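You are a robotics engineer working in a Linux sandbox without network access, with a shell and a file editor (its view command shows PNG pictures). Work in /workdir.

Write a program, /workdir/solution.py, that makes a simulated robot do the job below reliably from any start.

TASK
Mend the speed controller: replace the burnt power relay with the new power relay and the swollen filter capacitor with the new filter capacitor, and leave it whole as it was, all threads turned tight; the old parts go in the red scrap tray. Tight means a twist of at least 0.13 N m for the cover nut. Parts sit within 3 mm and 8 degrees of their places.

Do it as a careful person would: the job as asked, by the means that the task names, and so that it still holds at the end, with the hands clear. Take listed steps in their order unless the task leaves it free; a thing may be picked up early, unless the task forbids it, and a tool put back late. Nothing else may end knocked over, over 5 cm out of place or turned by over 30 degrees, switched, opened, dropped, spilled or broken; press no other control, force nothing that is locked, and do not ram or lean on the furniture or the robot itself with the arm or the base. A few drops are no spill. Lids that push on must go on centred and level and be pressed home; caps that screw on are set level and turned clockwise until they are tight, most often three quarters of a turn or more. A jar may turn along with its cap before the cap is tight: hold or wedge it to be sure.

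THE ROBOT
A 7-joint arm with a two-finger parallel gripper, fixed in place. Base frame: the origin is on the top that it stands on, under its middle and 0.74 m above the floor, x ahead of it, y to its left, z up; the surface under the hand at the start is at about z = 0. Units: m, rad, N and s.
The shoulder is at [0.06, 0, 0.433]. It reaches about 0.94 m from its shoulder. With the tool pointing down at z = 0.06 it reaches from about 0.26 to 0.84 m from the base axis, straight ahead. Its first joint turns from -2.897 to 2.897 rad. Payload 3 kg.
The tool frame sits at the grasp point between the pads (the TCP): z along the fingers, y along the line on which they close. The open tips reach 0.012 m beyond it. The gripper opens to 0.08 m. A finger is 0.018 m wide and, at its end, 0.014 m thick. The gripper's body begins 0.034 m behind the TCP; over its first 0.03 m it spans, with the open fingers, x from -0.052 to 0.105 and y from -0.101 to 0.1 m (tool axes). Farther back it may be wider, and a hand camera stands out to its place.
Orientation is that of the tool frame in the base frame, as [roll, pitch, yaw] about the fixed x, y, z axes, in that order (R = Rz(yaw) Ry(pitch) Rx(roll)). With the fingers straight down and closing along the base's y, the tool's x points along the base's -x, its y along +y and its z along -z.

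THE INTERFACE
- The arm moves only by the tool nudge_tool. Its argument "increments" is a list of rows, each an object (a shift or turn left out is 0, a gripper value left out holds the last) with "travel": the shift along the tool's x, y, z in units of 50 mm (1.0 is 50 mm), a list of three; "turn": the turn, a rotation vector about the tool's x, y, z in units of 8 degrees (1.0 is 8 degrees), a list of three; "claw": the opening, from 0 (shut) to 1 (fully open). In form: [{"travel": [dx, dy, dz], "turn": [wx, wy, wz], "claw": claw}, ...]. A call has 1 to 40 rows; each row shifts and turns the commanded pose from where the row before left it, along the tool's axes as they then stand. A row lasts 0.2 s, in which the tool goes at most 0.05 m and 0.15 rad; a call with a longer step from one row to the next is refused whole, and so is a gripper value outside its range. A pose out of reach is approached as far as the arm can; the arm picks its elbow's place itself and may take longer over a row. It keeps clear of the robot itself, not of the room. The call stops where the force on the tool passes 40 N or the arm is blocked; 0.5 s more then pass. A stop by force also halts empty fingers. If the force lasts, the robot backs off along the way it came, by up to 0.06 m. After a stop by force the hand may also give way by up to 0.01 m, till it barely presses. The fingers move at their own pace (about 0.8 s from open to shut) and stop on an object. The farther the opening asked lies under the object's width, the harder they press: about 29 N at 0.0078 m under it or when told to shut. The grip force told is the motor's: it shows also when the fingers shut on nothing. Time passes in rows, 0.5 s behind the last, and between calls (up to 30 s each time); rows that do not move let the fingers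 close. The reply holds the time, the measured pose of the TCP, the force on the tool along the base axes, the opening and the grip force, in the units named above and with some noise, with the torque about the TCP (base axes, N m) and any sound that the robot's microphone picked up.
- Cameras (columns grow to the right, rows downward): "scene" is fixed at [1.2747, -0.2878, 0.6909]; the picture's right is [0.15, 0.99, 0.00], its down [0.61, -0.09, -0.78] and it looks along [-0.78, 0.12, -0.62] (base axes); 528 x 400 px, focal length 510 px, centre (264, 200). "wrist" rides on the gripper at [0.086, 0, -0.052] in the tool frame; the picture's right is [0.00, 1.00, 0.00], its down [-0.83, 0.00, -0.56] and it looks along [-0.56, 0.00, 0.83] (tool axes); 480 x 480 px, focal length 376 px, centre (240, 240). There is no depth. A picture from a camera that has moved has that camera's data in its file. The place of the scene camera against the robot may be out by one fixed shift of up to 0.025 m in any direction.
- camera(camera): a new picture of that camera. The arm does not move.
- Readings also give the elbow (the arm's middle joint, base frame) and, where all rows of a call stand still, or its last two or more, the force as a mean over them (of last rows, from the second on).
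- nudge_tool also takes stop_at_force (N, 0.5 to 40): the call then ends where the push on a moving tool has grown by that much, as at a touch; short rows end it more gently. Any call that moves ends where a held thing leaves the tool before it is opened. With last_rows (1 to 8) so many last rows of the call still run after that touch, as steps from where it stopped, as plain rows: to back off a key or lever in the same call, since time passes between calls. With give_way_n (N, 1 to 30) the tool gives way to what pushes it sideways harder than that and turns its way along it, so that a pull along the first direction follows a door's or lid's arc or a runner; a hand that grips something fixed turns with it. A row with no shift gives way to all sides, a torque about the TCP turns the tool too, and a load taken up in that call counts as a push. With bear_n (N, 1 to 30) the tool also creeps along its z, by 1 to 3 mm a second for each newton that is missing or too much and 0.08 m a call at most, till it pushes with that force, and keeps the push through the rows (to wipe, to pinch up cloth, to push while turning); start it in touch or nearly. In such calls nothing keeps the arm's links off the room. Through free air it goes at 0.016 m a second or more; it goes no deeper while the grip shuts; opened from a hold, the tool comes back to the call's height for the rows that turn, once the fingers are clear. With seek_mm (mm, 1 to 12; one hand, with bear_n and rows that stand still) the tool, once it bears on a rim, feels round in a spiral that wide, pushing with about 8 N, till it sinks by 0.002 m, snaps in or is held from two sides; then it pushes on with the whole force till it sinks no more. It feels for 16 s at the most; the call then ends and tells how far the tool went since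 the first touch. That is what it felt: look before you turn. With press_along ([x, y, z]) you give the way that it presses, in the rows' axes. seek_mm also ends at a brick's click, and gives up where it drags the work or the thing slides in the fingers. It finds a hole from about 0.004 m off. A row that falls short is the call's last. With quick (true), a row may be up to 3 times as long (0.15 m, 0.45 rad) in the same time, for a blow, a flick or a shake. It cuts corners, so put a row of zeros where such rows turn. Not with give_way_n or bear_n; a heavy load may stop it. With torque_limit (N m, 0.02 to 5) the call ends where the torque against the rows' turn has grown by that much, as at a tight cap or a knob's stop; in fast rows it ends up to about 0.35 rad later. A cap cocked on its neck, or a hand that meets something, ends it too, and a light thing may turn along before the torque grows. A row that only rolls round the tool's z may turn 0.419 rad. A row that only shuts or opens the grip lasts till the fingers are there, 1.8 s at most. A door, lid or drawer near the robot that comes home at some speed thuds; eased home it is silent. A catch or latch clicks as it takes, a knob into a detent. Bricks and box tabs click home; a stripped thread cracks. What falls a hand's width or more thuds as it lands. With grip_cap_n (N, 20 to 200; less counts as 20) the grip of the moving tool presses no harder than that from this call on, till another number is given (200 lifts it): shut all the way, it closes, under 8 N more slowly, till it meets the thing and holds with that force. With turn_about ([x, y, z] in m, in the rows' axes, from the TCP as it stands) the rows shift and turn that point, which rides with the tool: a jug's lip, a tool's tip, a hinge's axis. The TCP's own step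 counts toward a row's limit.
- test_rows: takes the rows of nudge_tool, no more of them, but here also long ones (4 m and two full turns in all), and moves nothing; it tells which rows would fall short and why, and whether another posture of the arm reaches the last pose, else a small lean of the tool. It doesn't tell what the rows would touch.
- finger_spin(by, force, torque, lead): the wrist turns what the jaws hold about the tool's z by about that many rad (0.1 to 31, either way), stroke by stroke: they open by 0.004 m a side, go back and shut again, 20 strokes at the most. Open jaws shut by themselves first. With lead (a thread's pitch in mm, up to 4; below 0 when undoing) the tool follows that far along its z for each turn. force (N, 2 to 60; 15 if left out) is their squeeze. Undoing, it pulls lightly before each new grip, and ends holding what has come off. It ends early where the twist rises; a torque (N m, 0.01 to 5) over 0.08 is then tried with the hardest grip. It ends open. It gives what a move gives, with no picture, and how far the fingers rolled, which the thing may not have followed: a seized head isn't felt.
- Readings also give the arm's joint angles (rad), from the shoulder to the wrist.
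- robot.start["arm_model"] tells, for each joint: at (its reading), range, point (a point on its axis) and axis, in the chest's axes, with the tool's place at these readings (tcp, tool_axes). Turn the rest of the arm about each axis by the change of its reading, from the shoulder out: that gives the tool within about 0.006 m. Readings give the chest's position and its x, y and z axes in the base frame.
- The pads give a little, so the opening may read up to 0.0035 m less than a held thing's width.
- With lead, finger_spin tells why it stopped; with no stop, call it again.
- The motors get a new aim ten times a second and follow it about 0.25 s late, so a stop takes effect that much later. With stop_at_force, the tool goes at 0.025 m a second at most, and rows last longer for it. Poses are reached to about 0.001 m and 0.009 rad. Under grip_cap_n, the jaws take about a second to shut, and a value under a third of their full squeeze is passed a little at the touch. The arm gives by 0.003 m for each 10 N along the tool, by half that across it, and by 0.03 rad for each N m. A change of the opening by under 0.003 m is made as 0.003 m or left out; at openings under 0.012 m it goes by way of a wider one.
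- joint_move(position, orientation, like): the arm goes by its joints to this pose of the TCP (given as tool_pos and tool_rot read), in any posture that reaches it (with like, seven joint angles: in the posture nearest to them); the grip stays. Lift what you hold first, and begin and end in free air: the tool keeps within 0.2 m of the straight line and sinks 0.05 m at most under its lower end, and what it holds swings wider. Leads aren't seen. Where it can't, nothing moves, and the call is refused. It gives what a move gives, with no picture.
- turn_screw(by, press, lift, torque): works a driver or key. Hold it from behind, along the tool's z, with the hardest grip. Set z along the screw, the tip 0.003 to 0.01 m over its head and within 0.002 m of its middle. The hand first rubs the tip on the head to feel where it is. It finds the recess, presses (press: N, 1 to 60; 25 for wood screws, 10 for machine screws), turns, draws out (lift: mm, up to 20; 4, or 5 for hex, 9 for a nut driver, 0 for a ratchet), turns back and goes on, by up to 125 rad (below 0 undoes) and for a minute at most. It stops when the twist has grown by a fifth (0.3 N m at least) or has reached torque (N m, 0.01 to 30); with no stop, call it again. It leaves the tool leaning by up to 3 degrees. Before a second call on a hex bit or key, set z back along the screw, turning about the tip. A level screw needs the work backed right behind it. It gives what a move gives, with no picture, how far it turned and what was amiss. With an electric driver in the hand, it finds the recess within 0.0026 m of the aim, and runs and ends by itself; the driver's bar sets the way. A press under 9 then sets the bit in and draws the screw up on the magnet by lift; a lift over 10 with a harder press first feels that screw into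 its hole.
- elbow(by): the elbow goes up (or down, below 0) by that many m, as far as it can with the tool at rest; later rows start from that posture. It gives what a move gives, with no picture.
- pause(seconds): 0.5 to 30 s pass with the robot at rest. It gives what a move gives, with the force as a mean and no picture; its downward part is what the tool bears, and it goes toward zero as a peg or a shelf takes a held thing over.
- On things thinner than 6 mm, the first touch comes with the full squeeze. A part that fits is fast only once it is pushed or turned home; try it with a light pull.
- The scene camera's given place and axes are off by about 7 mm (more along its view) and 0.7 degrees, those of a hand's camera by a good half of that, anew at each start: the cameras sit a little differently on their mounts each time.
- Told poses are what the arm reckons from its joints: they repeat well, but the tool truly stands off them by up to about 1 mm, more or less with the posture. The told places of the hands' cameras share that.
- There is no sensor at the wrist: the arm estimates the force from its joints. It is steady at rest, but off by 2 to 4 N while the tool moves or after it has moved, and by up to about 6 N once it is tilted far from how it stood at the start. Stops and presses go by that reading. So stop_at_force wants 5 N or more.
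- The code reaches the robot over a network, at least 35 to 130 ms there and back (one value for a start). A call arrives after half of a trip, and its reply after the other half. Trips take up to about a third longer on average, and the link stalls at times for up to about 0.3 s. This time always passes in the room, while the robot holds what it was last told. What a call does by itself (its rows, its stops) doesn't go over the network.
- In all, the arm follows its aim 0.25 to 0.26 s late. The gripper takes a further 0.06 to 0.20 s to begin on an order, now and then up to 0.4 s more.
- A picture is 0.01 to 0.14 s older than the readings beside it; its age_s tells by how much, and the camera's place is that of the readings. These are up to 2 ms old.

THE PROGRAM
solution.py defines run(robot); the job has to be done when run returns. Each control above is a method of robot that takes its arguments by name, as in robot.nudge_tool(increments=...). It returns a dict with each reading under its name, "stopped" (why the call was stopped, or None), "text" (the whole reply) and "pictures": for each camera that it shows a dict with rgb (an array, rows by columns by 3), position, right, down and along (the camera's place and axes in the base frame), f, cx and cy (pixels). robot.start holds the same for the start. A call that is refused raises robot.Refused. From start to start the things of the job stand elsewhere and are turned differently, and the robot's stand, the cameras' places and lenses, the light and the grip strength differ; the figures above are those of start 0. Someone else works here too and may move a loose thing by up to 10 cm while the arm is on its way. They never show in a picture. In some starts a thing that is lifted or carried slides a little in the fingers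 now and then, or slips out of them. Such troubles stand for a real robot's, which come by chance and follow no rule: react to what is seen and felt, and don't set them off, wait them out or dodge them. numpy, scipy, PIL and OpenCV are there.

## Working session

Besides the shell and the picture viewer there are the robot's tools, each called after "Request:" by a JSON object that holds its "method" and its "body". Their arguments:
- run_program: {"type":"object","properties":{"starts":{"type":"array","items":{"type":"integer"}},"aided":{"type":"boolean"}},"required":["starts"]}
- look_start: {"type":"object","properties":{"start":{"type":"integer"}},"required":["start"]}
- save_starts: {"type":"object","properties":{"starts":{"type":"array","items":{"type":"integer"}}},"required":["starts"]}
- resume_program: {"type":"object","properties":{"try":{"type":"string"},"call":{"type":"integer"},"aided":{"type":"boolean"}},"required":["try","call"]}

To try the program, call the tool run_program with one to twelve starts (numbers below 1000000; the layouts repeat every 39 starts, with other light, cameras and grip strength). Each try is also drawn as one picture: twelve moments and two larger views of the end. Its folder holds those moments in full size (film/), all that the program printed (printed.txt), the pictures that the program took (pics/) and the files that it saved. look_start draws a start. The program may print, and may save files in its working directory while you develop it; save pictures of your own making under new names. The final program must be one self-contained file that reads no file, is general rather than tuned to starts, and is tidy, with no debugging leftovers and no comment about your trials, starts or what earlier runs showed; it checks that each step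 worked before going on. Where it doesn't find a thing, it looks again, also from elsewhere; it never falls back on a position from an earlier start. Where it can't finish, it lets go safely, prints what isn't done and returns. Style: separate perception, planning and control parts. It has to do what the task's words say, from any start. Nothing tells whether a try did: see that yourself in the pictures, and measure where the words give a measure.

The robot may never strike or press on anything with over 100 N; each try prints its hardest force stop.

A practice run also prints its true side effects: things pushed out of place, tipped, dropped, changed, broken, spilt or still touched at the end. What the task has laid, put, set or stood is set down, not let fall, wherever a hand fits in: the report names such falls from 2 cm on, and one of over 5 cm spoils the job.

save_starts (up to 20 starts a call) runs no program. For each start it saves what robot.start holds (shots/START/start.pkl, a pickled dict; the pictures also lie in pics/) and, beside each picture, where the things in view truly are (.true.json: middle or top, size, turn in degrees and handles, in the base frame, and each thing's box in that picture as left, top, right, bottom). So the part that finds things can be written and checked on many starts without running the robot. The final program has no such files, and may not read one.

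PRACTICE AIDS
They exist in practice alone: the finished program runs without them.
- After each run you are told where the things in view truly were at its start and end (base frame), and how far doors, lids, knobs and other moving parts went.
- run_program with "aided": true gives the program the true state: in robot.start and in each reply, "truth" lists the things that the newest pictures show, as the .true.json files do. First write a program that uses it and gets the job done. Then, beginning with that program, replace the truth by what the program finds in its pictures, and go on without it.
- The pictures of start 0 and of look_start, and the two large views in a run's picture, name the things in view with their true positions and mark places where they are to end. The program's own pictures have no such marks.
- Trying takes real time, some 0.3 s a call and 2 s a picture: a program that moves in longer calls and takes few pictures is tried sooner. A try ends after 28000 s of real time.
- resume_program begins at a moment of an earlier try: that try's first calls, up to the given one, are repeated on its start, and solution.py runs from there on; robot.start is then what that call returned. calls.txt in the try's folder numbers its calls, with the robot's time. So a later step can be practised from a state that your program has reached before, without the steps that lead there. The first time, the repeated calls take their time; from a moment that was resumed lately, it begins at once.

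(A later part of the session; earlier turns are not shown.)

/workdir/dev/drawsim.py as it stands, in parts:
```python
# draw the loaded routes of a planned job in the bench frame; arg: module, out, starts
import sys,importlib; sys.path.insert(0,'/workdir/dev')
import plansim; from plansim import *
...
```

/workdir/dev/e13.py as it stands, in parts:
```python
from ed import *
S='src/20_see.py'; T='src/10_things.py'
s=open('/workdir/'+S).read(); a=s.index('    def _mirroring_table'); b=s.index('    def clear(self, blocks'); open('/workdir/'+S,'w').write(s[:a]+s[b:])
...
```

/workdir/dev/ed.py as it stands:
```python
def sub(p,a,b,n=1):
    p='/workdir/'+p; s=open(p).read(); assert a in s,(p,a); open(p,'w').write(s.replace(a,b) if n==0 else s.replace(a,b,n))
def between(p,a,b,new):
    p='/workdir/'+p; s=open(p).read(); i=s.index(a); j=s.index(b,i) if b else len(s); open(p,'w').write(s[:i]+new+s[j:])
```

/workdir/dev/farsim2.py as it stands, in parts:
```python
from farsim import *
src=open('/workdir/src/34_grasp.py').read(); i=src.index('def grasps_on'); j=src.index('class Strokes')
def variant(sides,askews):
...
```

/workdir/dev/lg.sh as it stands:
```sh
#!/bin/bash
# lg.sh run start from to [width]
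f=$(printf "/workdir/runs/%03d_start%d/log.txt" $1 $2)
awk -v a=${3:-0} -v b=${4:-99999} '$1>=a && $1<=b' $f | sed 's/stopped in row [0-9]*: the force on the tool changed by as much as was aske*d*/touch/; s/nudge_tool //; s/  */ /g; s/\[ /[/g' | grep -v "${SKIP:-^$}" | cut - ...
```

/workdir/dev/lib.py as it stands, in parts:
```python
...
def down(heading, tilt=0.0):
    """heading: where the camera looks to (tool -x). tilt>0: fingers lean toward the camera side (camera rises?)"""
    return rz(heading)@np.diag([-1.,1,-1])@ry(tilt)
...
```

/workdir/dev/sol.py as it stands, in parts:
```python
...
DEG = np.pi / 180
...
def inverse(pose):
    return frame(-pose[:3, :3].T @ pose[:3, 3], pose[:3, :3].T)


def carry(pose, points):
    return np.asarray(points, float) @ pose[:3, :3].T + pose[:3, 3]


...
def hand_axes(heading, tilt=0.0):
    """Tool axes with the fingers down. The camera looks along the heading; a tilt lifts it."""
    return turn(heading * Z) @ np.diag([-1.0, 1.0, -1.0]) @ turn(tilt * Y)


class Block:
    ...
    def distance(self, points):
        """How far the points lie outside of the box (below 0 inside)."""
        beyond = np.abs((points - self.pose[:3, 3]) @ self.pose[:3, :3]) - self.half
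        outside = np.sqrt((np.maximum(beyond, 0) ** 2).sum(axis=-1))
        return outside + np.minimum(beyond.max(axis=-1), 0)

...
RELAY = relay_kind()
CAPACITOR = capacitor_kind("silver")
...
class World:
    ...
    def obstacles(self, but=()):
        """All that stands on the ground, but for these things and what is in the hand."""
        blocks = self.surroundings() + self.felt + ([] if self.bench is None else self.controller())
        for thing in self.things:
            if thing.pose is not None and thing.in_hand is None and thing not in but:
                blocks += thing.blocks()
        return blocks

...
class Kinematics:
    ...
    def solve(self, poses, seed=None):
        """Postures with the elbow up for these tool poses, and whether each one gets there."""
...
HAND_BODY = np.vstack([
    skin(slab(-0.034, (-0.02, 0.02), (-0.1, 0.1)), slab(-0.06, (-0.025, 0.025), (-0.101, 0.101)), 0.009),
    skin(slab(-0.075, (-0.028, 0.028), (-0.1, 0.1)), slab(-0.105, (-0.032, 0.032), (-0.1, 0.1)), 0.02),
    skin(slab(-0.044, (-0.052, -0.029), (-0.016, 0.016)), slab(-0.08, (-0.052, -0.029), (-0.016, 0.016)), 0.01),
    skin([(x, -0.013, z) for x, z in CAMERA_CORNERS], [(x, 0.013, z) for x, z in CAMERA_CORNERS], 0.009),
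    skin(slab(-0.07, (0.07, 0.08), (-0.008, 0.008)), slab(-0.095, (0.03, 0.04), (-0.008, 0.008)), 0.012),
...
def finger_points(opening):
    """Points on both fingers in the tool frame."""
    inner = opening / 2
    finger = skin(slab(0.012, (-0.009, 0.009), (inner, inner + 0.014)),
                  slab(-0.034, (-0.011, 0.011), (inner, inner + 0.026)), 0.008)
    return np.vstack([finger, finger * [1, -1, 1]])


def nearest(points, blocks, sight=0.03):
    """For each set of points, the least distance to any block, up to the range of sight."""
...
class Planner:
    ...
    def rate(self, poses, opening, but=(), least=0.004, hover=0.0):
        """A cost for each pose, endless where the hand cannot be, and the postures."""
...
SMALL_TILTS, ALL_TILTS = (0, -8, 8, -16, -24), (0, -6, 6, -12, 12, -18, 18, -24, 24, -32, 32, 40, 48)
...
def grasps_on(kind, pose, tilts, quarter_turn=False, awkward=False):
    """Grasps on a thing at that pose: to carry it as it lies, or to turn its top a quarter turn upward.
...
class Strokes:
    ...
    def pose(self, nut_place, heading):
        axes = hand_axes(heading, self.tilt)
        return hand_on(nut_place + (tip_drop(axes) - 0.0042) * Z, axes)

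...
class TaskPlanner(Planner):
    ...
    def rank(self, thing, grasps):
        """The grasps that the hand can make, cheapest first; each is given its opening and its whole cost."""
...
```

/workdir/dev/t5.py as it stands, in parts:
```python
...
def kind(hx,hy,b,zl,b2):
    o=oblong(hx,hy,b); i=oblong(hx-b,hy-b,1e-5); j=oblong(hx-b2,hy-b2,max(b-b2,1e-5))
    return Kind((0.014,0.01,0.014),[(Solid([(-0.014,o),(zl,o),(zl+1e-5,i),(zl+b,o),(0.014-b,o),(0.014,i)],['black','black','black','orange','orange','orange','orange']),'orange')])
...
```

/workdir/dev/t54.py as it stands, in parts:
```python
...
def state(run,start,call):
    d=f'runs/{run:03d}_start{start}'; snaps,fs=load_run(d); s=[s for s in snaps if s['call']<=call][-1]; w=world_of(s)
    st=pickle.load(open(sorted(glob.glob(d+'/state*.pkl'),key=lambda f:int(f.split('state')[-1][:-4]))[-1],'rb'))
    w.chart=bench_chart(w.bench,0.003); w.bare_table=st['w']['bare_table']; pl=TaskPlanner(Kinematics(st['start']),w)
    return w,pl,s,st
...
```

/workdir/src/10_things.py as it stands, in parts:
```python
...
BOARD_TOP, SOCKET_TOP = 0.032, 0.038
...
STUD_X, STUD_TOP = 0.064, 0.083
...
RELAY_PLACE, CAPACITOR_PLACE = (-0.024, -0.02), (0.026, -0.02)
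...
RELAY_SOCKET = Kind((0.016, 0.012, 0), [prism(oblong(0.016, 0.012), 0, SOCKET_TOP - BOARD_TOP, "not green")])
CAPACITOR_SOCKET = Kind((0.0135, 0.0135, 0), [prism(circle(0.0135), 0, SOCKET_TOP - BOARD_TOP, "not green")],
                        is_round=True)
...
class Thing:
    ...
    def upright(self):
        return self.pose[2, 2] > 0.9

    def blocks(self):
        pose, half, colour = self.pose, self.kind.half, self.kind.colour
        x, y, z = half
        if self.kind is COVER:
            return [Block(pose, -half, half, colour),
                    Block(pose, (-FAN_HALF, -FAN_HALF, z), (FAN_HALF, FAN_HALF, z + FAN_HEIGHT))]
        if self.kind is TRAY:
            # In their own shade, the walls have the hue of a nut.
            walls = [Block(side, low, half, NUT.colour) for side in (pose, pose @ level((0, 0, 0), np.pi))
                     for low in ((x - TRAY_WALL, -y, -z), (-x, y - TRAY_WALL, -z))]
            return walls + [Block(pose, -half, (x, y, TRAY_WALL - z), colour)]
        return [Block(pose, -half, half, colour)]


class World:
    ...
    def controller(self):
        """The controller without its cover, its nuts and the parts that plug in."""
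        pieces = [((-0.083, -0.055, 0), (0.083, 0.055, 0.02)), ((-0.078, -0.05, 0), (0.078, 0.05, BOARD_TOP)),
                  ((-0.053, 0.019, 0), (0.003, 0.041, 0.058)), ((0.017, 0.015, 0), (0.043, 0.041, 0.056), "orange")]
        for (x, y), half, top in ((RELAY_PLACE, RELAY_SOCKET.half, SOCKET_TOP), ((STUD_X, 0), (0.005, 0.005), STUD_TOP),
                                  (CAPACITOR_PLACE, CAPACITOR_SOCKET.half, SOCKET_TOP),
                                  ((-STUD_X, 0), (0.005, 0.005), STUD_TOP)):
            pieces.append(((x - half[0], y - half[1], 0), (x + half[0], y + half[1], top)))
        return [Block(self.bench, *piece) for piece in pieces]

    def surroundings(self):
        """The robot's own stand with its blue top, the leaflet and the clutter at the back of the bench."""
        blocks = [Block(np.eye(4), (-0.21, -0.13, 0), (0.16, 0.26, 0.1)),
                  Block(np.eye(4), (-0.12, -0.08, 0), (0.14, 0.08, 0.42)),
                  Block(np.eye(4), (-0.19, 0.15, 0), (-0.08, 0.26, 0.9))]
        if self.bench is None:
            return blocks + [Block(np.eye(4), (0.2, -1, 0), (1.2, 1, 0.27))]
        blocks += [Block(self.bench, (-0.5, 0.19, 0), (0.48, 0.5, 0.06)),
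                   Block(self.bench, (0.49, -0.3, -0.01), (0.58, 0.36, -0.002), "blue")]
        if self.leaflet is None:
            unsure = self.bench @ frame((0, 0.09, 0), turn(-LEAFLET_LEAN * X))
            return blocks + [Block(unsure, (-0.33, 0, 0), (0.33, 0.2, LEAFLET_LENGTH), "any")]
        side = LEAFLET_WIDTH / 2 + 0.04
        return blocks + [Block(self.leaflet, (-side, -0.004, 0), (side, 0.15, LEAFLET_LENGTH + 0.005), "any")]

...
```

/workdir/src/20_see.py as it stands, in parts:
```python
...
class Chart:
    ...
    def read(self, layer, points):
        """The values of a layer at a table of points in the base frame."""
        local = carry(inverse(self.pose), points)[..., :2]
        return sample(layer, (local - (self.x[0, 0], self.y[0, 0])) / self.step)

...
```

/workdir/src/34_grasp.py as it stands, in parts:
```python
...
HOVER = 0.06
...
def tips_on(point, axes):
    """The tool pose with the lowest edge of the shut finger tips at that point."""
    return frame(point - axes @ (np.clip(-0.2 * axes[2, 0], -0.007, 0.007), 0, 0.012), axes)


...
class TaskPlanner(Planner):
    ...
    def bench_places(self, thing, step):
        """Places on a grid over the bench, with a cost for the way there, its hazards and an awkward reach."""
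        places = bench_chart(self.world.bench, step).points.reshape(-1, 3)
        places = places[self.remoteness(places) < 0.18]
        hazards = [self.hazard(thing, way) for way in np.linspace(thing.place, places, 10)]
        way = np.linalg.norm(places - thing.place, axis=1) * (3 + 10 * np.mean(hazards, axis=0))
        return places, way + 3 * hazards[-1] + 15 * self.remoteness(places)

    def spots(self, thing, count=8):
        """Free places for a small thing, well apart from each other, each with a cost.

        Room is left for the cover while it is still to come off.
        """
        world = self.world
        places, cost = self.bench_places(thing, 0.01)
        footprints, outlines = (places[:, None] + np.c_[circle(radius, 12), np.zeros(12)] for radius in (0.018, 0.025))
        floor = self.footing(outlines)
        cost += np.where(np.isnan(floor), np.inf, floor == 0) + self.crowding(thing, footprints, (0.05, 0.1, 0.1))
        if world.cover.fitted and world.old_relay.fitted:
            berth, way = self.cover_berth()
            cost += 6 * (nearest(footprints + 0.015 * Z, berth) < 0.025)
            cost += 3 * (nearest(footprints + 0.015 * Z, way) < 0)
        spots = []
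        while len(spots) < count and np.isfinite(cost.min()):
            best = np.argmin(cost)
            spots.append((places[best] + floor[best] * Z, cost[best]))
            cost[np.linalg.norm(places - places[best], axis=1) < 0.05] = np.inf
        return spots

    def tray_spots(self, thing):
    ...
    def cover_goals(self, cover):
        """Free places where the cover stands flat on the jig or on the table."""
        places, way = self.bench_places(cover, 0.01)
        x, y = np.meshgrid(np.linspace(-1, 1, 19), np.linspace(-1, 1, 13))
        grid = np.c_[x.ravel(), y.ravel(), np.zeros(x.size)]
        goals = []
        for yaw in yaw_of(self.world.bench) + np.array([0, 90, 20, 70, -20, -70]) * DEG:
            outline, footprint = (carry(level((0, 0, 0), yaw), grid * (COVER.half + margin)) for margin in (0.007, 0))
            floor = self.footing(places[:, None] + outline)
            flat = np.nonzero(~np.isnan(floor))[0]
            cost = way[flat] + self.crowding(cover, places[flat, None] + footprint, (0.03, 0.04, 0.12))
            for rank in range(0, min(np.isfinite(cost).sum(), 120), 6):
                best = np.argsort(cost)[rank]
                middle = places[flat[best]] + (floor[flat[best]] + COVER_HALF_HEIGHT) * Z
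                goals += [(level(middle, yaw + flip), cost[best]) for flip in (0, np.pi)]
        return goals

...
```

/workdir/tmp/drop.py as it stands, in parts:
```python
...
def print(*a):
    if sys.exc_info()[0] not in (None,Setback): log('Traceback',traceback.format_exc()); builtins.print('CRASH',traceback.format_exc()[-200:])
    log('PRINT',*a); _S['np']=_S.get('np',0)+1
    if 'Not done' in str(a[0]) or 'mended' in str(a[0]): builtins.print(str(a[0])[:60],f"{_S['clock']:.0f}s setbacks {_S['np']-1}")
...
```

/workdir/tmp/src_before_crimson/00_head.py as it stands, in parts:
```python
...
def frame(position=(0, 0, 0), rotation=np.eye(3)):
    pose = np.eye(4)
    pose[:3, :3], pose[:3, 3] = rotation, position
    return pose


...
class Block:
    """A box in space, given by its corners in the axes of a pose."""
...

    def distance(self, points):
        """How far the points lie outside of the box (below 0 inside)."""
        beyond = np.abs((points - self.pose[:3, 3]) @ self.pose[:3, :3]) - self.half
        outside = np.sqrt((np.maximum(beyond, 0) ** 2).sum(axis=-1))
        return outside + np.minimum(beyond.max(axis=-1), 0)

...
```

```bash
cd /workdir && cat src/40_arm.py src/42_scout.py
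```

```text
# ------------------------------------------------------------------------------------------------
# Control
# ------------------------------------------------------------------------------------------------

class Arm:
    """Sends the moves, and keeps the latest readings and the commanded pose (the aim)."""

    FULL_OPENING = 0.08
    GIVE = 0.03  # rad for each N m

    def __init__(self, robot):
        self.robot = robot
        self.sounds = ""
        self.note(robot.start)
        self.aim = self.pose

    def note(self, reply):
        self.pose = frame(reply["tool_pos"], Rotation.from_euler("xyz", reply["tool_rot"]).as_matrix())
        self.posture = np.array(reply["joint angles"])
        self.opening = reply["opening"]
        self.sounds += str(reply.get("heard", ""))
        self.stopped = reply["stopped"]

    def call(self, control, **arguments):
        try:
            self.note(getattr(self.robot, control)(**arguments))
        except self.robot.Refused as refusal:
            raise Setback(f"a move was refused ({refusal})")

    def follow(self, path, claw=None, rest=0, **options):
        """Set the jaws, run through the poses and rest for some rows; tell whether nothing stopped the hand."""
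        poses = [self.aim, *path]
        steps = [inverse(start) @ end for start, end in zip(poses, poses[1:])]
        rows = [{"travel": (step[:3, 3] / 0.05).round(7).tolist(),
                 "turn": (turn_vector(step[:3, :3]) / (8 * DEG)).round(7).tolist()} for step in steps] + [{}] * rest
        if claw is not None:
            rows.insert(0, {"claw": min(1.0, claw / self.FULL_OPENING)})
        for first in range(0, len(rows), 40):
            self.call("nudge_tool", increments=rows[first:first + 40], **options)
            if self.stopped:
                way = unit(poses[-1][:3, 3] - poses[0][:3, 3] + 1e-12)
                on_line = shifted(poses[-1], way * (way @ (self.pose[:3, 3] - poses[-1][:3, 3])))
                self.aim = on_line if "line" in self.stopped else self.pose
                return False
        self.aim = poses[-1]
        return True

    @staticmethod
    def line(start, goal, speed):
        """The poses, one for each row, on the straight way to a goal."""
        distance, angle = gap(start, goal)
        count = 1 + int(max(distance / (0.2 * speed), angle / 0.12))
        whole = np.r_[goal[:3, 3] - start[:3, 3], turn_vector(goal[:3, :3] @ start[:3, :3].T)]
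        return [nudged(start, share * whole) for share in np.linspace(0, 1, count + 1)[1:]]

    def glide(self, goal, speed=0.1, **options):
        return self.follow(self.line(self.aim, goal, speed), **options)

    def trust_readings(self, share):
        """In free air, put part of what the hand is off its aim down to the reckoning of the aim."""
        off = np.r_[self.pose[:3, 3] - self.aim[:3, 3], turn_vector(self.pose[:3, :3] @ self.aim[:3, :3].T)]
        self.aim = nudged(self.aim, share * off)

    def swing(self, path, posture):
        """Go to the path's end by the joints, or along it by rows if that is refused; tell whether it got there."""
        goal = path[-1]
        try:
            self.call("joint_move", position=goal[:3, 3].tolist(), like=posture.tolist(),
                      orientation=Rotation.from_matrix(goal[:3, :3]).as_euler("xyz").tolist())
            self.aim = goal
        except Setback:
            self.follow([pose for start, end in zip([self.aim] + path, path) for pose in self.line(start, end, 0.15)])
        distance, angle = gap(self.pose, goal)
        if self.stopped or distance > 0.01 or angle > 0.1:
            self.aim = self.pose
            return False
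        return True

    def claw(self, opening, **options):
        self.follow([], claw=opening, **options)

    def rest(self, rows=1):
        self.follow([], rest=rows)

    def picture(self, camera):
        return self.robot.camera(camera=camera)["pictures"][camera]


class Hand:
    """Moves the hand among the things, and knows whether it still holds its load."""

    def __init__(self, arm, planner, world):
        self.arm, self.planner, self.world = arm, planner, world
        self.grasp = None

    def check_load(self):
        load = self.world.held()
        if load and self.arm.opening < self.grasp.width - 0.007:
            load.pose, load.has_fallen = self.arm.pose @ load.in_hand, True
            load.lose()
            raise Setback(f"the {load.name} slipped out of the fingers")

    def check_move(self, arrived):
        if not arrived and self.world.held():
            self.arm.rest(2)
        self.check_load()
        if not arrived:
            raise Setback("the hand did not get through")

    def travel(self, goal):
        """Go round or over all that is in the way."""
        stations = self.planner.route(self.arm.posture, goal, self.arm.opening)
        if stations is None:
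            raise Setback("there is no free way for the arm")
        for pose, posture in stations:
            path = self.planner.kinematics.forward(self.planner.sweep(self.arm.posture, posture))[0]
            self.check_move(self.arm.swing([*path[2:-2:2], pose], posture))

    def move(self, goal, speed=0.1, **options):
        """Go straight through free air."""
        self.check_move(self.arm.glide(goal, speed, **options))

    def rise(self, height=HOVER, speed=0.06):
        self.move(shifted(self.arm.aim, height * Z), speed)

    def steady(self, goal):
        """Come to rest in free air, as exactly at the goal as the joints' friction allows."""
        self.move(goal, 0.05, rest=2)
        for _ in range(3):
            if np.linalg.norm((self.arm.pose - goal)[:2, 3]) < 0.0004:
                break
            self.arm.trust_readings(0.5)
            self.move(goal, rest=2)

    def lower(self, goal, beyond=0.0, force=6):
        """Feel the way down to the goal, and up to so far beyond it; give the height that is left."""
        for target, speed in ((shifted(goal, 0.006 * Z), 0.025), (shifted(goal, -beyond * Z), 0.008)):
            stops = []
            while self.arm.aim[2, 3] > target[2, 3] and not self.arm.glide(target, speed, stop_at_force=force):
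                self.check_load()
                stops.append(self.arm.pose[2, 3] - goal[2, 3])
                if stops[-1] < 0.0015 or (len(stops) > 1 and stops[-2] - stops[-1] < 0.001):
                    return stops[-1]
        self.check_load()
        return self.arm.pose[2, 3] - goal[2, 3]

    def grip(self, thing, grasp):
        """Shut the jaws on a thing; standing askew, they may turn it straight or hold it by its edges."""
        self.arm.claw(0.0, rest=1)
        held = self.arm.opening + 0.001
        if not grasp.width - 0.003 < held < grasp.span + 0.002:
            raise Setback(f"the jaws missed the {thing.name}")
        turned = grasp.askew * (held < (grasp.width + grasp.span) / 2)
        self.hold(thing, grasp, inverse(self.arm.pose) @ nudged(thing.pose, np.r_[0, 0, 0, turned * Z]))

    def hold(self, thing, grasp, in_hand):
        self.grasp, thing.fitted = grasp, False
        thing.in_hand = grasp.in_hand = in_hand

    def release(self):
        load = self.world.held()
        load.pose, load.in_hand, load.has_fallen = self.arm.pose @ load.in_hand, None, False
        self.arm.claw(self.arm.opening + 0.001 + RELEASE_PLAY, rest=1)


class Scout:
    """Takes the cameras to where they see what is needed, and keeps the world up to date."""

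    SWEEP = (0.28, 0.04, -0.15)

    def __init__(self, hand, start):
        self.hand, self.arm, self.planner, self.world = hand, hand.arm, hand.planner, hand.world
        self.cast, self.correction = colour_cast([start["pictures"]["wrist"]]), np.eye(4)
        self.told_mount = inverse(self.arm.pose) @ View(start["pictures"]["wrist"], self.cast).told

    @property
    def mount(self):
        return self.told_mount @ self.correction

    def snap(self):
        """A picture of the hand camera, blind where the fingers and their load show."""
        self.arm.rest()
        self.hand.check_load()
        view = View(self.arm.picture("wrist"), self.cast, self.correction)
        for finger in np.split(finger_points(self.arm.opening), 2):
            view.shade(view.blind, carry(self.arm.pose, finger))
        load, cover, tray = self.world.held(), self.world.cover, self.world.tray
        if load:
            view.shade(view.blind, Block(self.arm.pose @ load.in_hand, -load.kind.half, load.kind.half).edge_points())
        if cover.pose is not None:
            view.shade(view.on_cover, Block(cover.pose, -COVER.half - 0.004, COVER.half + 0.004).edge_points())
        if tray.pose is not None:
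            view.mark_tray(tray.pose)
        return view

    def look_from(self, poses):
        views = []
        for pose in poses:
            self.hand.travel(pose)
            views.append(self.snap())
        return views

    def look_at(self, target, distance, tilts, **wishes):
        """A list with a view of the target, or an empty one if the camera gets to no place for it."""
        pose = self.planner.viewpoint(target, distance, self.arm.posture, self.mount, tilts, **wishes)
        if pose is not None and self.arm.opening < 0.07 and not self.world.held():
            self.arm.claw(self.arm.FULL_OPENING)
        return self.look_from([] if pose is None else [pose])

    def overview(self, y=-0.03, distance=0.4, tilts=(17, 26, 34), **wishes):
        sweep = sorted(self.SWEEP, reverse=carry(inverse(self.world.bench), self.arm.pose[:3, 3])[0] > 0.06)
        return [view for x in sweep
                for view in self.look_at(carry(self.world.bench, (x, y, 0.01)), distance, tilts, **wishes)]

    def sight_controller(self):
        """The bench frame, roughly: from the scene camera, or else from the hand camera's look round."""
        picture = self.arm.picture("scene")
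        yield from find_controller([View(picture, colour_cast([picture]))])
        for bearing in (0, -0.6, 0.6, -1.1, 1.1):
            self.world.bench = None
            target = carry(level((0, 0, 0), bearing), (0.66, 0, 0.05))
            yield from find_controller(self.look_at(target, 0.5, (0, 17, 34)))

    def find_bench(self):
        """Find the closed controller, calibrate the hand camera on it and map the bench."""
        world = self.world
        self.correction = np.eye(4)
        self.hand.rise(max(0.0, 0.36 - self.arm.pose[2, 3]), 0.15)
        for rough in self.sight_controller():
            world.assume_closed(rough)
            overview = self.overview()
            cast = colour_cast([{"rgb": view.rgb * self.cast} for view in overview])
            for view in overview:
                view.rgb *= np.float32(self.cast / cast)
            self.cast = cast
            benches = [bench for view in overview[1::-1] for bench in find_controller([view])]
            if benches:
                break
        else:
            raise Setback("the controller is nowhere to be seen")
        world.assume_closed(benches[0])
        world.leaflet = map_table(overview, world.bench)[2]
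        views = self.look_from(self.planner.views_from_above(0.17) + self.planner.views_from_above(0.21, 0.06)[-1:])
        correction, bench, matched = calibrate(views, world.bench)
        if matched < 0.7:
            raise Setback("the controller does not look as it should")
        self.correction = correction
        for view in overview:
            view.pose = view.told @ correction
        world.assume_closed(bench)
        world.chart, world.bare_table, world.leaflet = map_table(overview, bench)
        self.take_stock(overview)

    def follow_tray(self, views):
        """If the tray has been moved, look for it and take along what lay in it."""
        world, tray = self.world, self.world.tray
        if tray.pose is None or world.may_be_covered(tray) or not has_gone(tray, views, world):
            return
        moved = look_for(tray, views, world)
        for thing in world.loose():
            if moved is not None and thing is not tray and world.in_tray(thing.pose):
                ways = [moved @ level((0, 0, 0), yaw) @ inverse(tray.pose) for yaw in (0, np.pi)]
                thing.pose = max(ways, key=np.trace) @ thing.pose
        tray.pose = moved

    def update(self, things, views):
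        """Strike off those of the things that have left their places, and search for all that are lost."""
        for thing in things:
            if thing.pose is not None and not self.world.may_be_covered(thing) and has_gone(thing, views, self.world):
                thing.lose()
        for thing in things:
            if thing.pose is None:
                thing.find(look_for(thing, views, self.world))

    def take_stock(self, views):
        """Bring the loose things up to date, first those that may hide or hold others."""
        loose, tray = self.world.loose(), self.world.tray
        self.update([thing for thing in loose if thing.kind is COVER], views)
        self.follow_tray(views)
        self.update([tray], views)
        for view in views if tray.pose is not None else ():
            view.mark_tray(tray.pose)
        self.update([thing for thing in loose if thing.kind not in (COVER, TRAY)], views)

    def survey(self):
        """Look over the bench, and again from other sides as long as something is missing."""
        self.world.felt = []
        ahead, left = self.world.bench[:3, 0], self.world.bench[:3, 1]
        sides = [dict(), dict(y=0.03, distance=0.3, tilts=(0, 17), along=left),
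                 dict(y=-0.12, distance=0.3, tilts=(0, 17), along=-ahead), dict(tilts=(-10, 0), along=ahead)]
        for side in sides:
            self.take_stock(self.overview(**side))
            if all(thing.pose is not None for thing in self.world.loose()):
                return

    def require(self, thing):
        if thing.pose is None:
            self.survey()
        if thing.pose is None:
            raise Setback(f"the {thing.name} is nowhere to be seen")

    def inspect(self, thing):
        """Measure a loose thing from close by, from above and from both ends; give the views."""
        self.require(thing)
        distance = 0.3 if thing.kind in (COVER, TRAY) else 0.19
        views = self.look_at(thing.place, distance, (17, 34))
        for sign in (1, -1):
            thing.find(look_for(thing, views, self.world, thing.place))
            axis = thing.pose[:3, 2] if abs(thing.pose[2, 2]) < 0.7 else self.world.bench[:3, 0]
            ways = [unit(thing.place - view.eye) for view in views]
            axis = axis * np.sign(axis @ thing.place if sign > 0 or not ways else -axis @ ways[-1])
            views += self.look_at(thing.place, distance, (-15, 0), unlike=ways, along=axis)
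        seen = look_for(thing, views, self.world, thing.place)
        thing.find(seen)
        if seen is None or has_gone(thing, views[-1:], self.world):
            thing.lose()
            raise Setback(f"the {thing.name} is not where it was")
        if thing.kind is NUT and self.world.on_stud(thing):
            thing.fitted = True
            raise Setback(f"the {thing.name} sits on a stud and may have caught on its thread")
        return views

    def recheck(self, thing):
        """From where the hand hovers, make sure of a thing's place and correct it, if its colour can show."""
        study = Study([self.snap()], thing.kind, thing.place, self.world.obstacles(but=[thing]))
        if not study.likeness(thing.pose)[1]:
            return
        pose = study.fit(thing.pose, ON_THE_LEVEL)
        distance, angle = gap(pose, thing.pose)
        alike = study.matched(pose) > 0.45 or (thing.kind is not COVER and study.likeness(pose)[0] > 0.7)
        if not alike or distance > 0.008 or angle > 0.25:
            if not thing.fitted:
                thing.lose()
            raise Setback(f"the {thing.name} is not where it was")
        thing.pose = pose

    def measure_load(self):
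        """Measure how the held thing lies in the fingers; tell how well the picture matches."""
        load = self.world.held()
        view = self.snap()
        view.pose, view.blind = self.mount, 0 * view.blind
        if load.kind is COVER:
            for finger in np.split(finger_points(self.arm.opening), 2):
                view.shade(view.blind, finger)
        in_hand, matched = measure_in_jaws(view, load.kind, load.in_hand, -self.arm.pose[2, :3])
        self.hand.hold(load, self.hand.grasp, in_hand)
        return matched

    def measure_fixture(self, kind, pose, hovers, but=()):
        """The pose of something upright on the controller, as seen from poses close to those of the work."""
        blocks = [block for block in self.world.obstacles(but) if block.top > pose[2, 3] + 0.001]
        study = Study(self.look_from(hovers), kind, pose[:3, 3], blocks)
        found = study.fit(pose, UPRIGHT, (0.005, 0.003, 0.0015, 0.0008))
        return found if study.matched(found) > 0.45 else None
```

```bash
cd /workdir && cat > /tmp/e.py <<'EOF'
import sys; sys.path.insert(0,'/workdir/dev')
from ed import *
between('src/34_grasp.py','    def spots(self, thing, count=8):','        world = self.world\n        places, cost = self.bench_places(thing, 0.01)\n        footprints','''    def accessible(self, thing, spots):
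        """Those of the spots to which an upright hand gets down."""
        poses = [tips_on(place + 0.003 * Z, hand_axes(heading * DEG))
                 for place, _ in spots for heading in range(0, 360, 30)]
        costs = self.rate(poses, 0.038, [thing], 0.004, HOVER)[0].reshape(len(spots), -1) if spots else []
        return [spot for spot, options in zip(spots, costs) if np.isfinite(options.min())]

    def spots(self, thing, count=8):
        """Free places for a small thing, well apart from each other, each with a cost.

        Room is left for the cover while it is still to come off.
        """
''')
sub('src/34_grasp.py','''        while len(spots) < count and np.isfinite(cost.min()):
            best = np.argmin(cost)
            spots.append((places[best] + floor[best] * Z, cost[best]))
            cost[np.linalg.norm(places - places[best], axis=1) < 0.05] = np.inf
        return spots
''','''        while len(spots) < 6 * count and np.isfinite(cost.min()):
            best = np.argmin(cost)
            spots.append((places[best] + floor[best] * Z, cost[best]))
            cost[np.linalg.norm(places - places[best], axis=1) < 0.04] = np.inf
        return self.accessible(thing, spots)[:count]
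''')
sub('src/34_grasp.py','''            for rank in range(0, min(np.isfinite(cost).sum(), 120), 6):
                best = np.argsort(cost)[rank]
''','''            ranks = np.arange(24) ** 2
            for best in np.argsort(cost)[ranks[ranks < np.isfinite(cost).sum()]]:
''')
EOF
python3 /tmp/e.py && dev/mk.sh && OMP_NUM_THREADS=1 python3 dev/t60.py | head -30; (OMP_NUM_THREADS=1 timeout 3000 python3 dev/drawsim.py tmp/draw.png $(seq 0 38) > tmp/draw.log 2>&1 &)
```

```text
[[-0.514  0.858 -0.003  0.   ]
 [ 0.858  0.514 -0.002  0.   ]
 [ 0.    -0.003 -1.     0.008]
 [ 0.     0.     0.     1.   ]]
[3.88 3.88 3.88 3.89 3.89 3.89 3.89 3.96 3.96 3.96 3.99 4.01 4.02 4.03 4.1  4.12 4.12 4.12 4.14 4.2  4.25 4.5  4.52 4.52]
[0.215 0.631 0.006] 3.88 2
[0.215 0.631 0.006] 3.88 2
[0.215 0.631 0.006] 3.88 2
[0.187 0.602 0.006] 3.89 2
[0.187 0.602 0.006] 3.89 2
[0.187 0.602 0.006] 3.89 2
[0.187 0.602 0.006] 3.89 2
[0.243 0.659 0.006] 3.96 2
[0.243 0.659 0.006] 3.96 2
[0.243 0.659 0.006] 3.96 2
[0.187 0.602 0.006] 3.99 2
[0.215 0.631 0.006] 4.01 2
[0.215 0.631 0.006] 4.02 2
[0.187 0.602 0.006] 4.03 2
[0.243 0.659 0.006] 4.1 2
[0.159 0.574 0.006] 4.12 2
[0.159 0.574 0.006] 4.12 2
[0.159 0.574 0.006] 4.12 2
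[0.243 0.659 0.006] 4.14 2
[0.159 0.574 0.006] 4.2 2
[ 0.393  0.789  0.677  2.018 -0.84   0.639 -1.26 ] [[ 0.971 -0.241 -0.002  0.326]
 [-0.241 -0.971  0.001  0.515]
 [-0.002 -0.    -1.     0.128]
 [ 0.     0.     0.     1.   ]]
[0.03 0.03 0.03 0.03 0.03 0.03]
```

```bash
cd /workdir && grep -n "INJECT\|PRINT\|STEP" runs/044_start147/log.txt | head -40; ls runs/044_start147/pics | tail -5
```

```text
1:   0    0.0 STEP find the controller
5:  26   32.7 STEP take off the first nut
28:  83  159.9     INJECT first nut [ 65.5  -1.2 118.7] up0 yaw-0
29:  85  162.7   PRINT take off the first nut: the first nut slipped out of the fingers
33: 107  190.7   PRINT take off the first nut: the first nut sits on a stud and may have caught on its thread
47: 136  234.7 STEP take off the second nut
73: 199  367.4 STEP take off the cover
85: 228  408.2 STEP scrap the burnt relay
99: 260  450.4 STEP fit the new relay
126: 330  556.8           INJECT new relay [ 28.4 -92.4  50.3] up76 yaw49
127: 332  559.6   PRINT fit the new relay: the new relay slipped out of the fingers
141: 366  608.4           INJECT new relay [ 25.  -72.8  58. ] up58 yaw103
142: 368  611.1   PRINT fit the new relay: the new relay slipped out of the fingers
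156: 402  657.5     INJECT new relay [-19.5 -27.7  99.2] up0 yaw87
157: 404  660.2   PRINT fit the new relay: the new relay slipped out of the fingers
165: 426  690.1   PRINT fit the new relay: the hand finds no way to move the new relay
173: 447  728.2   PRINT fit the new relay: the hand finds no way to move the new relay
181: 468  766.5   PRINT fit the new relay: the hand finds no way to move the new relay
189: 489  802.2   PRINT fit the new relay: the hand finds no way to move the new relay
197: 510  840.3   PRINT fit the new relay: the hand finds no way to move the new relay
205: 531  878.7   PRINT fit the new relay: the hand finds no way to move the new relay
213: 552  917.8   PRINT fit the new relay: the hand finds no way to move the new relay
214: 552  917.8 STEP let go
216: 555  932.3 PRINT Not done: fit the new relay; scrap the swollen capacitor; fit the new capacitor; put the cover back; tighten the first nut; tighten the second nut; check the bench
597_wrist.png
600_wrist.json
600_wrist.png
603_wrist.json
603_wrist.png
```

```bash
cd /workdir && dev/lg.sh 44 147 395 450 220; cat dev/t53.py | head -30; OMP_NUM_THREADS=1 python3 dev/t53.py 44 147 0.654 0.234 0.045 405 430 0.09 tmp/c147.png
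```

```text
 397 652.4 lower left 0.2 off[-0.1 -0.4] F[0.6, 1.8, -0.7]
 398 653.6 grip o0.0192 f33.7 tilt0 askew0 planned[-0.4 -0.1 9.7]
 401 656.2 measure_load [-0.4 -0.4 9.9] pitch1.1 m0.94 new relay [11.7 -71.2 56.2] up1 yaw92 err[0.5 -0.1 -0.8] t0
 402 657.5 INJECT new relay [-19.5 -27.7 99.2] up0 yaw87
 404 660.2 PRINT fit the new relay: the new relay slipped out of the fingers
 404 660.2 let_go
 407 664.0 plug_in new relay
 407 664.0 take_upright new relay
 417 673.0 take_stock cover [-150.4 20.1 36. ] up0 yaw-90 err[0.7 0.8 0. ] t0 | scrap tray [189.3 33.9 19. ] up0 yaw-0 err[0.9 0.6 -0. ] t0 | first nut [130.5 -99.9 14.5] up0 yaw150 err[0.6 0.5 -0.5] t0 | second nut [359
 417 673.0 inspect new relay
 426 690.1 = new relay [6.6 1.2 45.1] up104 yaw-131 err[-0.4 -0.5 0.1] t103
 426 690.1 lay_better new relay
 426 690.1 PRINT fit the new relay: the hand finds no way to move the new relay
 426 690.1 let_go
 429 704.2 plug_in new relay
 429 704.2 take_upright new relay
 438 712.9 take_stock cover [-150.4 20.1 36. ] up0 yaw-90 err[0.7 0.8 0. ] t0 | scrap tray [189.3 33.9 19. ] up0 yaw-0 err[0.9 0.6 -0. ] t0 | first nut [130.5 -99.9 14.5] up0 yaw150 err[0.6 0.5 -0.5] t0 | second nut [359
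 438 712.9 inspect new relay
 447 728.2 = new relay [6.5 1.2 45.3] up103 yaw-131 err[-0.3 -0.4 0.3] t103
 447 728.2 lay_better new relay
 447 728.2 PRINT fit the new relay: the hand finds no way to move the new relay
 447 728.2 let_go
 450 741.2 plug_in new relay
 450 741.2 take_upright new relay
# crops round a base-frame point in chosen snaps: run start x y z callfrom callto
from t52 import *
d=f'runs/{int(sys.argv[1]):03d}_start{sys.argv[2]}'; p=np.array(list(map(float,sys.argv[3:6]))); a,b=int(sys.argv[6]),int(sys.argv[7]); R=float(sys.argv[8]) if len(sys.argv)>8 else 0.05
snaps,fs=load_run(d); A=[];Bm=[]
for s,f in zip(snaps,fs):
    if not a<=s['call']<=b: continue
    w=world_of(s); v=full_view(s,f,w); c=v.project(p); h=R*v.scale(p)
    if min(c)<0 or max(c)>470: continue
    M=np.float32([[80/h,0,80-c[0]*80/h],[0,80/h,80-c[1]*80/h]])
    nuts=[n for n in w.nuts if not n.fitted]
    cl=v.clear(w.obstacles(nuts),'crimson',p); t=v.tint('crimson')
    im=cv2.warpAffine(np.uint8(np.clip(v.rgb,0,255))[...,::-1],M,(160,160)); cv2.putText(im,str(s['call']),(2,14),0,0.5,(255,255,255),1); A.append(im)
    Bm.append(cv2.warpAffine(np.uint8(np.dstack([(1-cl)*120,t*255,t*255])),M,(160,160)))
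A=A[:8]; Bm=Bm[:8]
cv2.imwrite(sys.argv[9] if len(sys.argv)>9 else 'tmp/m2.png',np.vstack([np.hstack(x+[x[0]*0]*(8-len(x))) for x in (A,Bm)]))
```

View /workdir/tmp/c147.png

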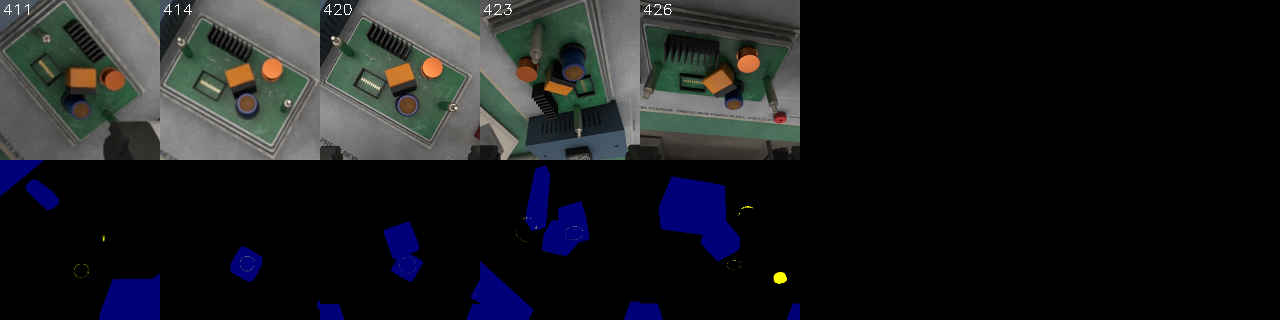

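```bash
cd /workdir && cat > dev/t61.py <<'EOF'
from t54 import *
w,pl,s,st=state(44,147,435); t=w.new_relay; print(carry(inverse(w.bench),t.place), (inverse(w.bench)@t.pose)[:3,:3].round(2), RELAY.half, CAPACITOR.half)
G=grasps_on(RELAY,t.pose,ALL_TILTS,awkward=True)
tools=np.array([g.tool(t.pose) for g in G]); q,good=pl.kinematics.solve(tools)
ground,blocks=w.ground(),w.obstacles([t])
rows=[]
for g,tool,qq,ok in zip(G,tools,q,good):
    f=carry(tool,finger_points(g.span+0.01)); d=[b.distance(f).min() for b in blocks]
    rows.append((min(d),int(np.argmin(d)),nearest(carry(tool,HAND_BODY),ground+blocks),ok,g.span,g.cost,g.askew))
rows=np.array(rows,float); o=np.argsort(-np.minimum(rows[:,0]+0.002,rows[:,2])); np.set_printoptions(precision=4,suppress=True,linewidth=200)
print(len(G)); print(rows[o[:15]])
for i in sorted(set(rows[o[:15],1].astype(int))): print(i, carry(inverse(w.bench),blocks[i].pose[:3,3]), blocks[i].half)
print(len(pl.rank(t,G)))
EOF
OMP_NUM_THREADS=1 python3 dev/t61.py; cat tmp/draw.log
```

```text
[0.007 0.001 0.045] [[-0.66 -0.17 -0.73]
 [-0.75  0.16  0.64]
 [ 0.01  0.97 -0.23]] [0.014 0.01  0.014] [0.011 0.011 0.015]
3800
[[-0.001   9.      0.0063  1.      0.0397  7.1667 -0.4887]
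 [-0.001   9.      0.0063  1.      0.0397  7.1667 -0.4887]
 [-0.001   9.      0.003   1.      0.0397  6.6667 -0.4887]
 [-0.001   9.      0.003   1.      0.0397  6.6667 -0.4887]
 [-0.001   9.      0.0036  1.      0.0397  6.1667 -0.4887]
 [-0.001   9.      0.0036  1.      0.0397  6.1667 -0.4887]
 [-0.0011 11.      0.0119  1.      0.0397  8.6667 -0.4887]
 [-0.0011 11.      0.0119  1.      0.0397  8.6667 -0.4887]
 [-0.0012  9.      0.005   1.      0.0397  9.3333 -0.4887]
 [-0.0012  9.      0.0099  1.      0.0397  8.1667 -0.4887]
 [-0.0012  9.      0.0099  1.      0.0397  8.1667 -0.4887]
 [-0.0014  9.      0.001   1.      0.0397  9.1667 -0.4887]
 [-0.0014  9.      0.001   1.      0.0397  9.1667 -0.4887]
 [-0.0015  9.      0.0006  1.      0.0397  8.6667 -0.4887]
 [-0.0015  9.      0.0006  1.      0.0397  8.6667 -0.4887]]
9 [0.03  0.028 0.028] [0.013 0.013 0.028]
11 [0.064  0.     0.0415] [0.005  0.005  0.0415]
0
```

```bash
cd /workdir && pkill -f drawsim; cat > /tmp/e.py <<'EOF'
import sys; sys.path.insert(0,'/workdir/dev')
from ed import *
sub('src/00_head.py','''    def distance(self, points):
        """How far the points lie outside of the box (below 0 inside)."""
        beyond = np.abs((points - self.pose[:3, 3]) @ self.pose[:3, :3]) - self.half
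''','''    def beyond_walls(self, local):
        return np.abs(local) - self.half

    def distance(self, points):
        """How far the points lie outside (below 0 inside)."""
        beyond = self.beyond_walls((points - self.pose[:3, 3]) @ self.pose[:3, :3])
''')
s=open('/workdir/src/00_head.py').read().rstrip('\n')
open('/workdir/src/00_head.py','w').write(s+'''


class Drum(Block):
    """The cylinder that fills such a box, with its axis along the box's z."""

    def beyond_walls(self, local):
        return np.stack([np.hypot(local[..., 0], local[..., 1]), np.abs(local[..., 2])], axis=-1) - self.half[1:]


''')
sub('src/10_things.py','''        return [Block(pose, -half, half, colour)]

''','''        return [(Drum if self.kind.is_round else Block)(pose, -half, half, colour)]

''')
between('src/10_things.py','        pieces = [((-0.083','    def surroundings','''        def upright(shape, place, half, top, colour=None):
            return shape(self.bench @ frame((*place, 0)), (-half[0], -half[1], 0), (half[0], half[1], top), colour)

        return [upright(Block, (0, 0), (0.083, 0.055), 0.02), upright(Block, (0, 0), (0.078, 0.05), BOARD_TOP),
                upright(Block, (-0.025, 0.03), (0.028, 0.011), 0.058),
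                upright(Drum, (0.03, 0.028), (0.013, 0.013), 0.056, "orange"),
                upright(Block, RELAY_PLACE, RELAY_SOCKET.half, SOCKET_TOP),
                upright(Drum, CAPACITOR_PLACE, CAPACITOR_SOCKET.half, SOCKET_TOP),
                *(upright(Drum, (x, 0), (0.005, 0.005), STUD_TOP) for x in (STUD_X, -STUD_X))]

''')
EOF
python3 /tmp/e.py; head -c 300 src/10_things.py; tail -c 300 src/00_head.py | cat -A | tail -8; dev/mk.sh; OMP_NUM_THREADS=1 python3 dev/t61.py; grep -n "distance(\|\.half" src/20_see.py src/22_find.py
```

```text
# ------------------------------------------------------------------------------------------------
# The things
# ------------------------------------------------------------------------------------------------

def circle(radius, corners=24):
    angles = np.arange(corners) * 2 * np.pi / corners
  $
class Drum(Block):$
    """The cylinder that fills such a box, with its axis along the box's z."""$
$
    def beyond_walls(self, local):$
        return np.stack([np.hypot(local[..., 0], local[..., 1]), np.abs(local[..., 2])], axis=-1) - self.half[1:]$
$
$
[0.007 0.001 0.045] [[-0.66 -0.17 -0.73]
 [-0.75  0.16  0.64]
 [ 0.01  0.97 -0.23]] [0.014 0.01  0.014] [0.011 0.011 0.015]
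3800
[[ 0.0019 12.      0.0063  1.      0.0397  7.1667 -0.4887]
 [ 0.0019 12.      0.0063  1.      0.0397  7.1667 -0.4887]
 [ 0.0015  9.      0.0036  1.      0.0397  8.1667 -0.4887]
 [ 0.0015  9.      0.0036  1.      0.0397  8.1667 -0.4887]
 [ 0.0015  9.      0.0099  1.      0.0397  8.1667 -0.4887]
 [ 0.0015  9.      0.0099  1.      0.0397  8.1667 -0.4887]
 [ 0.001  12.      0.0036  1.      0.0397  6.1667 -0.4887]
 [ 0.001  12.      0.0036  1.      0.0397  6.1667 -0.4887]
 [ 0.0014  9.      0.003   1.      0.0397  6.6667 -0.4887]
 [ 0.0014  9.      0.003   1.      0.0397  6.6667 -0.4887]
 [ 0.0004 12.      0.0119  1.      0.0397  8.6667 -0.4887]
 [ 0.0004 12.      0.0119  1.      0.0397  8.6667 -0.4887]
 [ 0.0017  9.      0.0015  1.      0.0397  9.1667 -0.4887]
 [ 0.0017  9.      0.0015  1.      0.0397  9.1667 -0.4887]
 [-0.0005 12.      0.0081  1.      0.0397  7.6667 -0.4887]]
9 [0.03  0.028 0.028] [0.013 0.013 0.028]
12 [0.064  0.     0.0415] [0.005  0.005  0.0415]
8
src/20_see.py:70:        self.shade(on_tray, Block(pose, -TRAY.half - 0.003, TRAY.half + 0.003).edge_points())
src/20_see.py:123:            if alike or (in_front and (block.colour or block.distance(point) > 0)):
src/22_find.py:43:        if abs(height - world.floor_under(spot, thing) - thing.kind.half[2]) < 0.002:
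src/22_find.py:50:    size, blocks = thing.kind.half.max() + 0.005, world.obstacles(but=[thing])
src/22_find.py:58:        if meet and aloft and any(block.distance(spot) < size for block in blocks):
src/22_find.py:101:        views, cover_pattern if kind is COVER else tray_pattern, JIG_TOP + 2 * kind.half[2], 0.12, HALF_TURN,
src/22_find.py:161:    points = carry(thing.pose, np.dstack([x, y, np.full_like(x, thing.kind.half[2])]))
```

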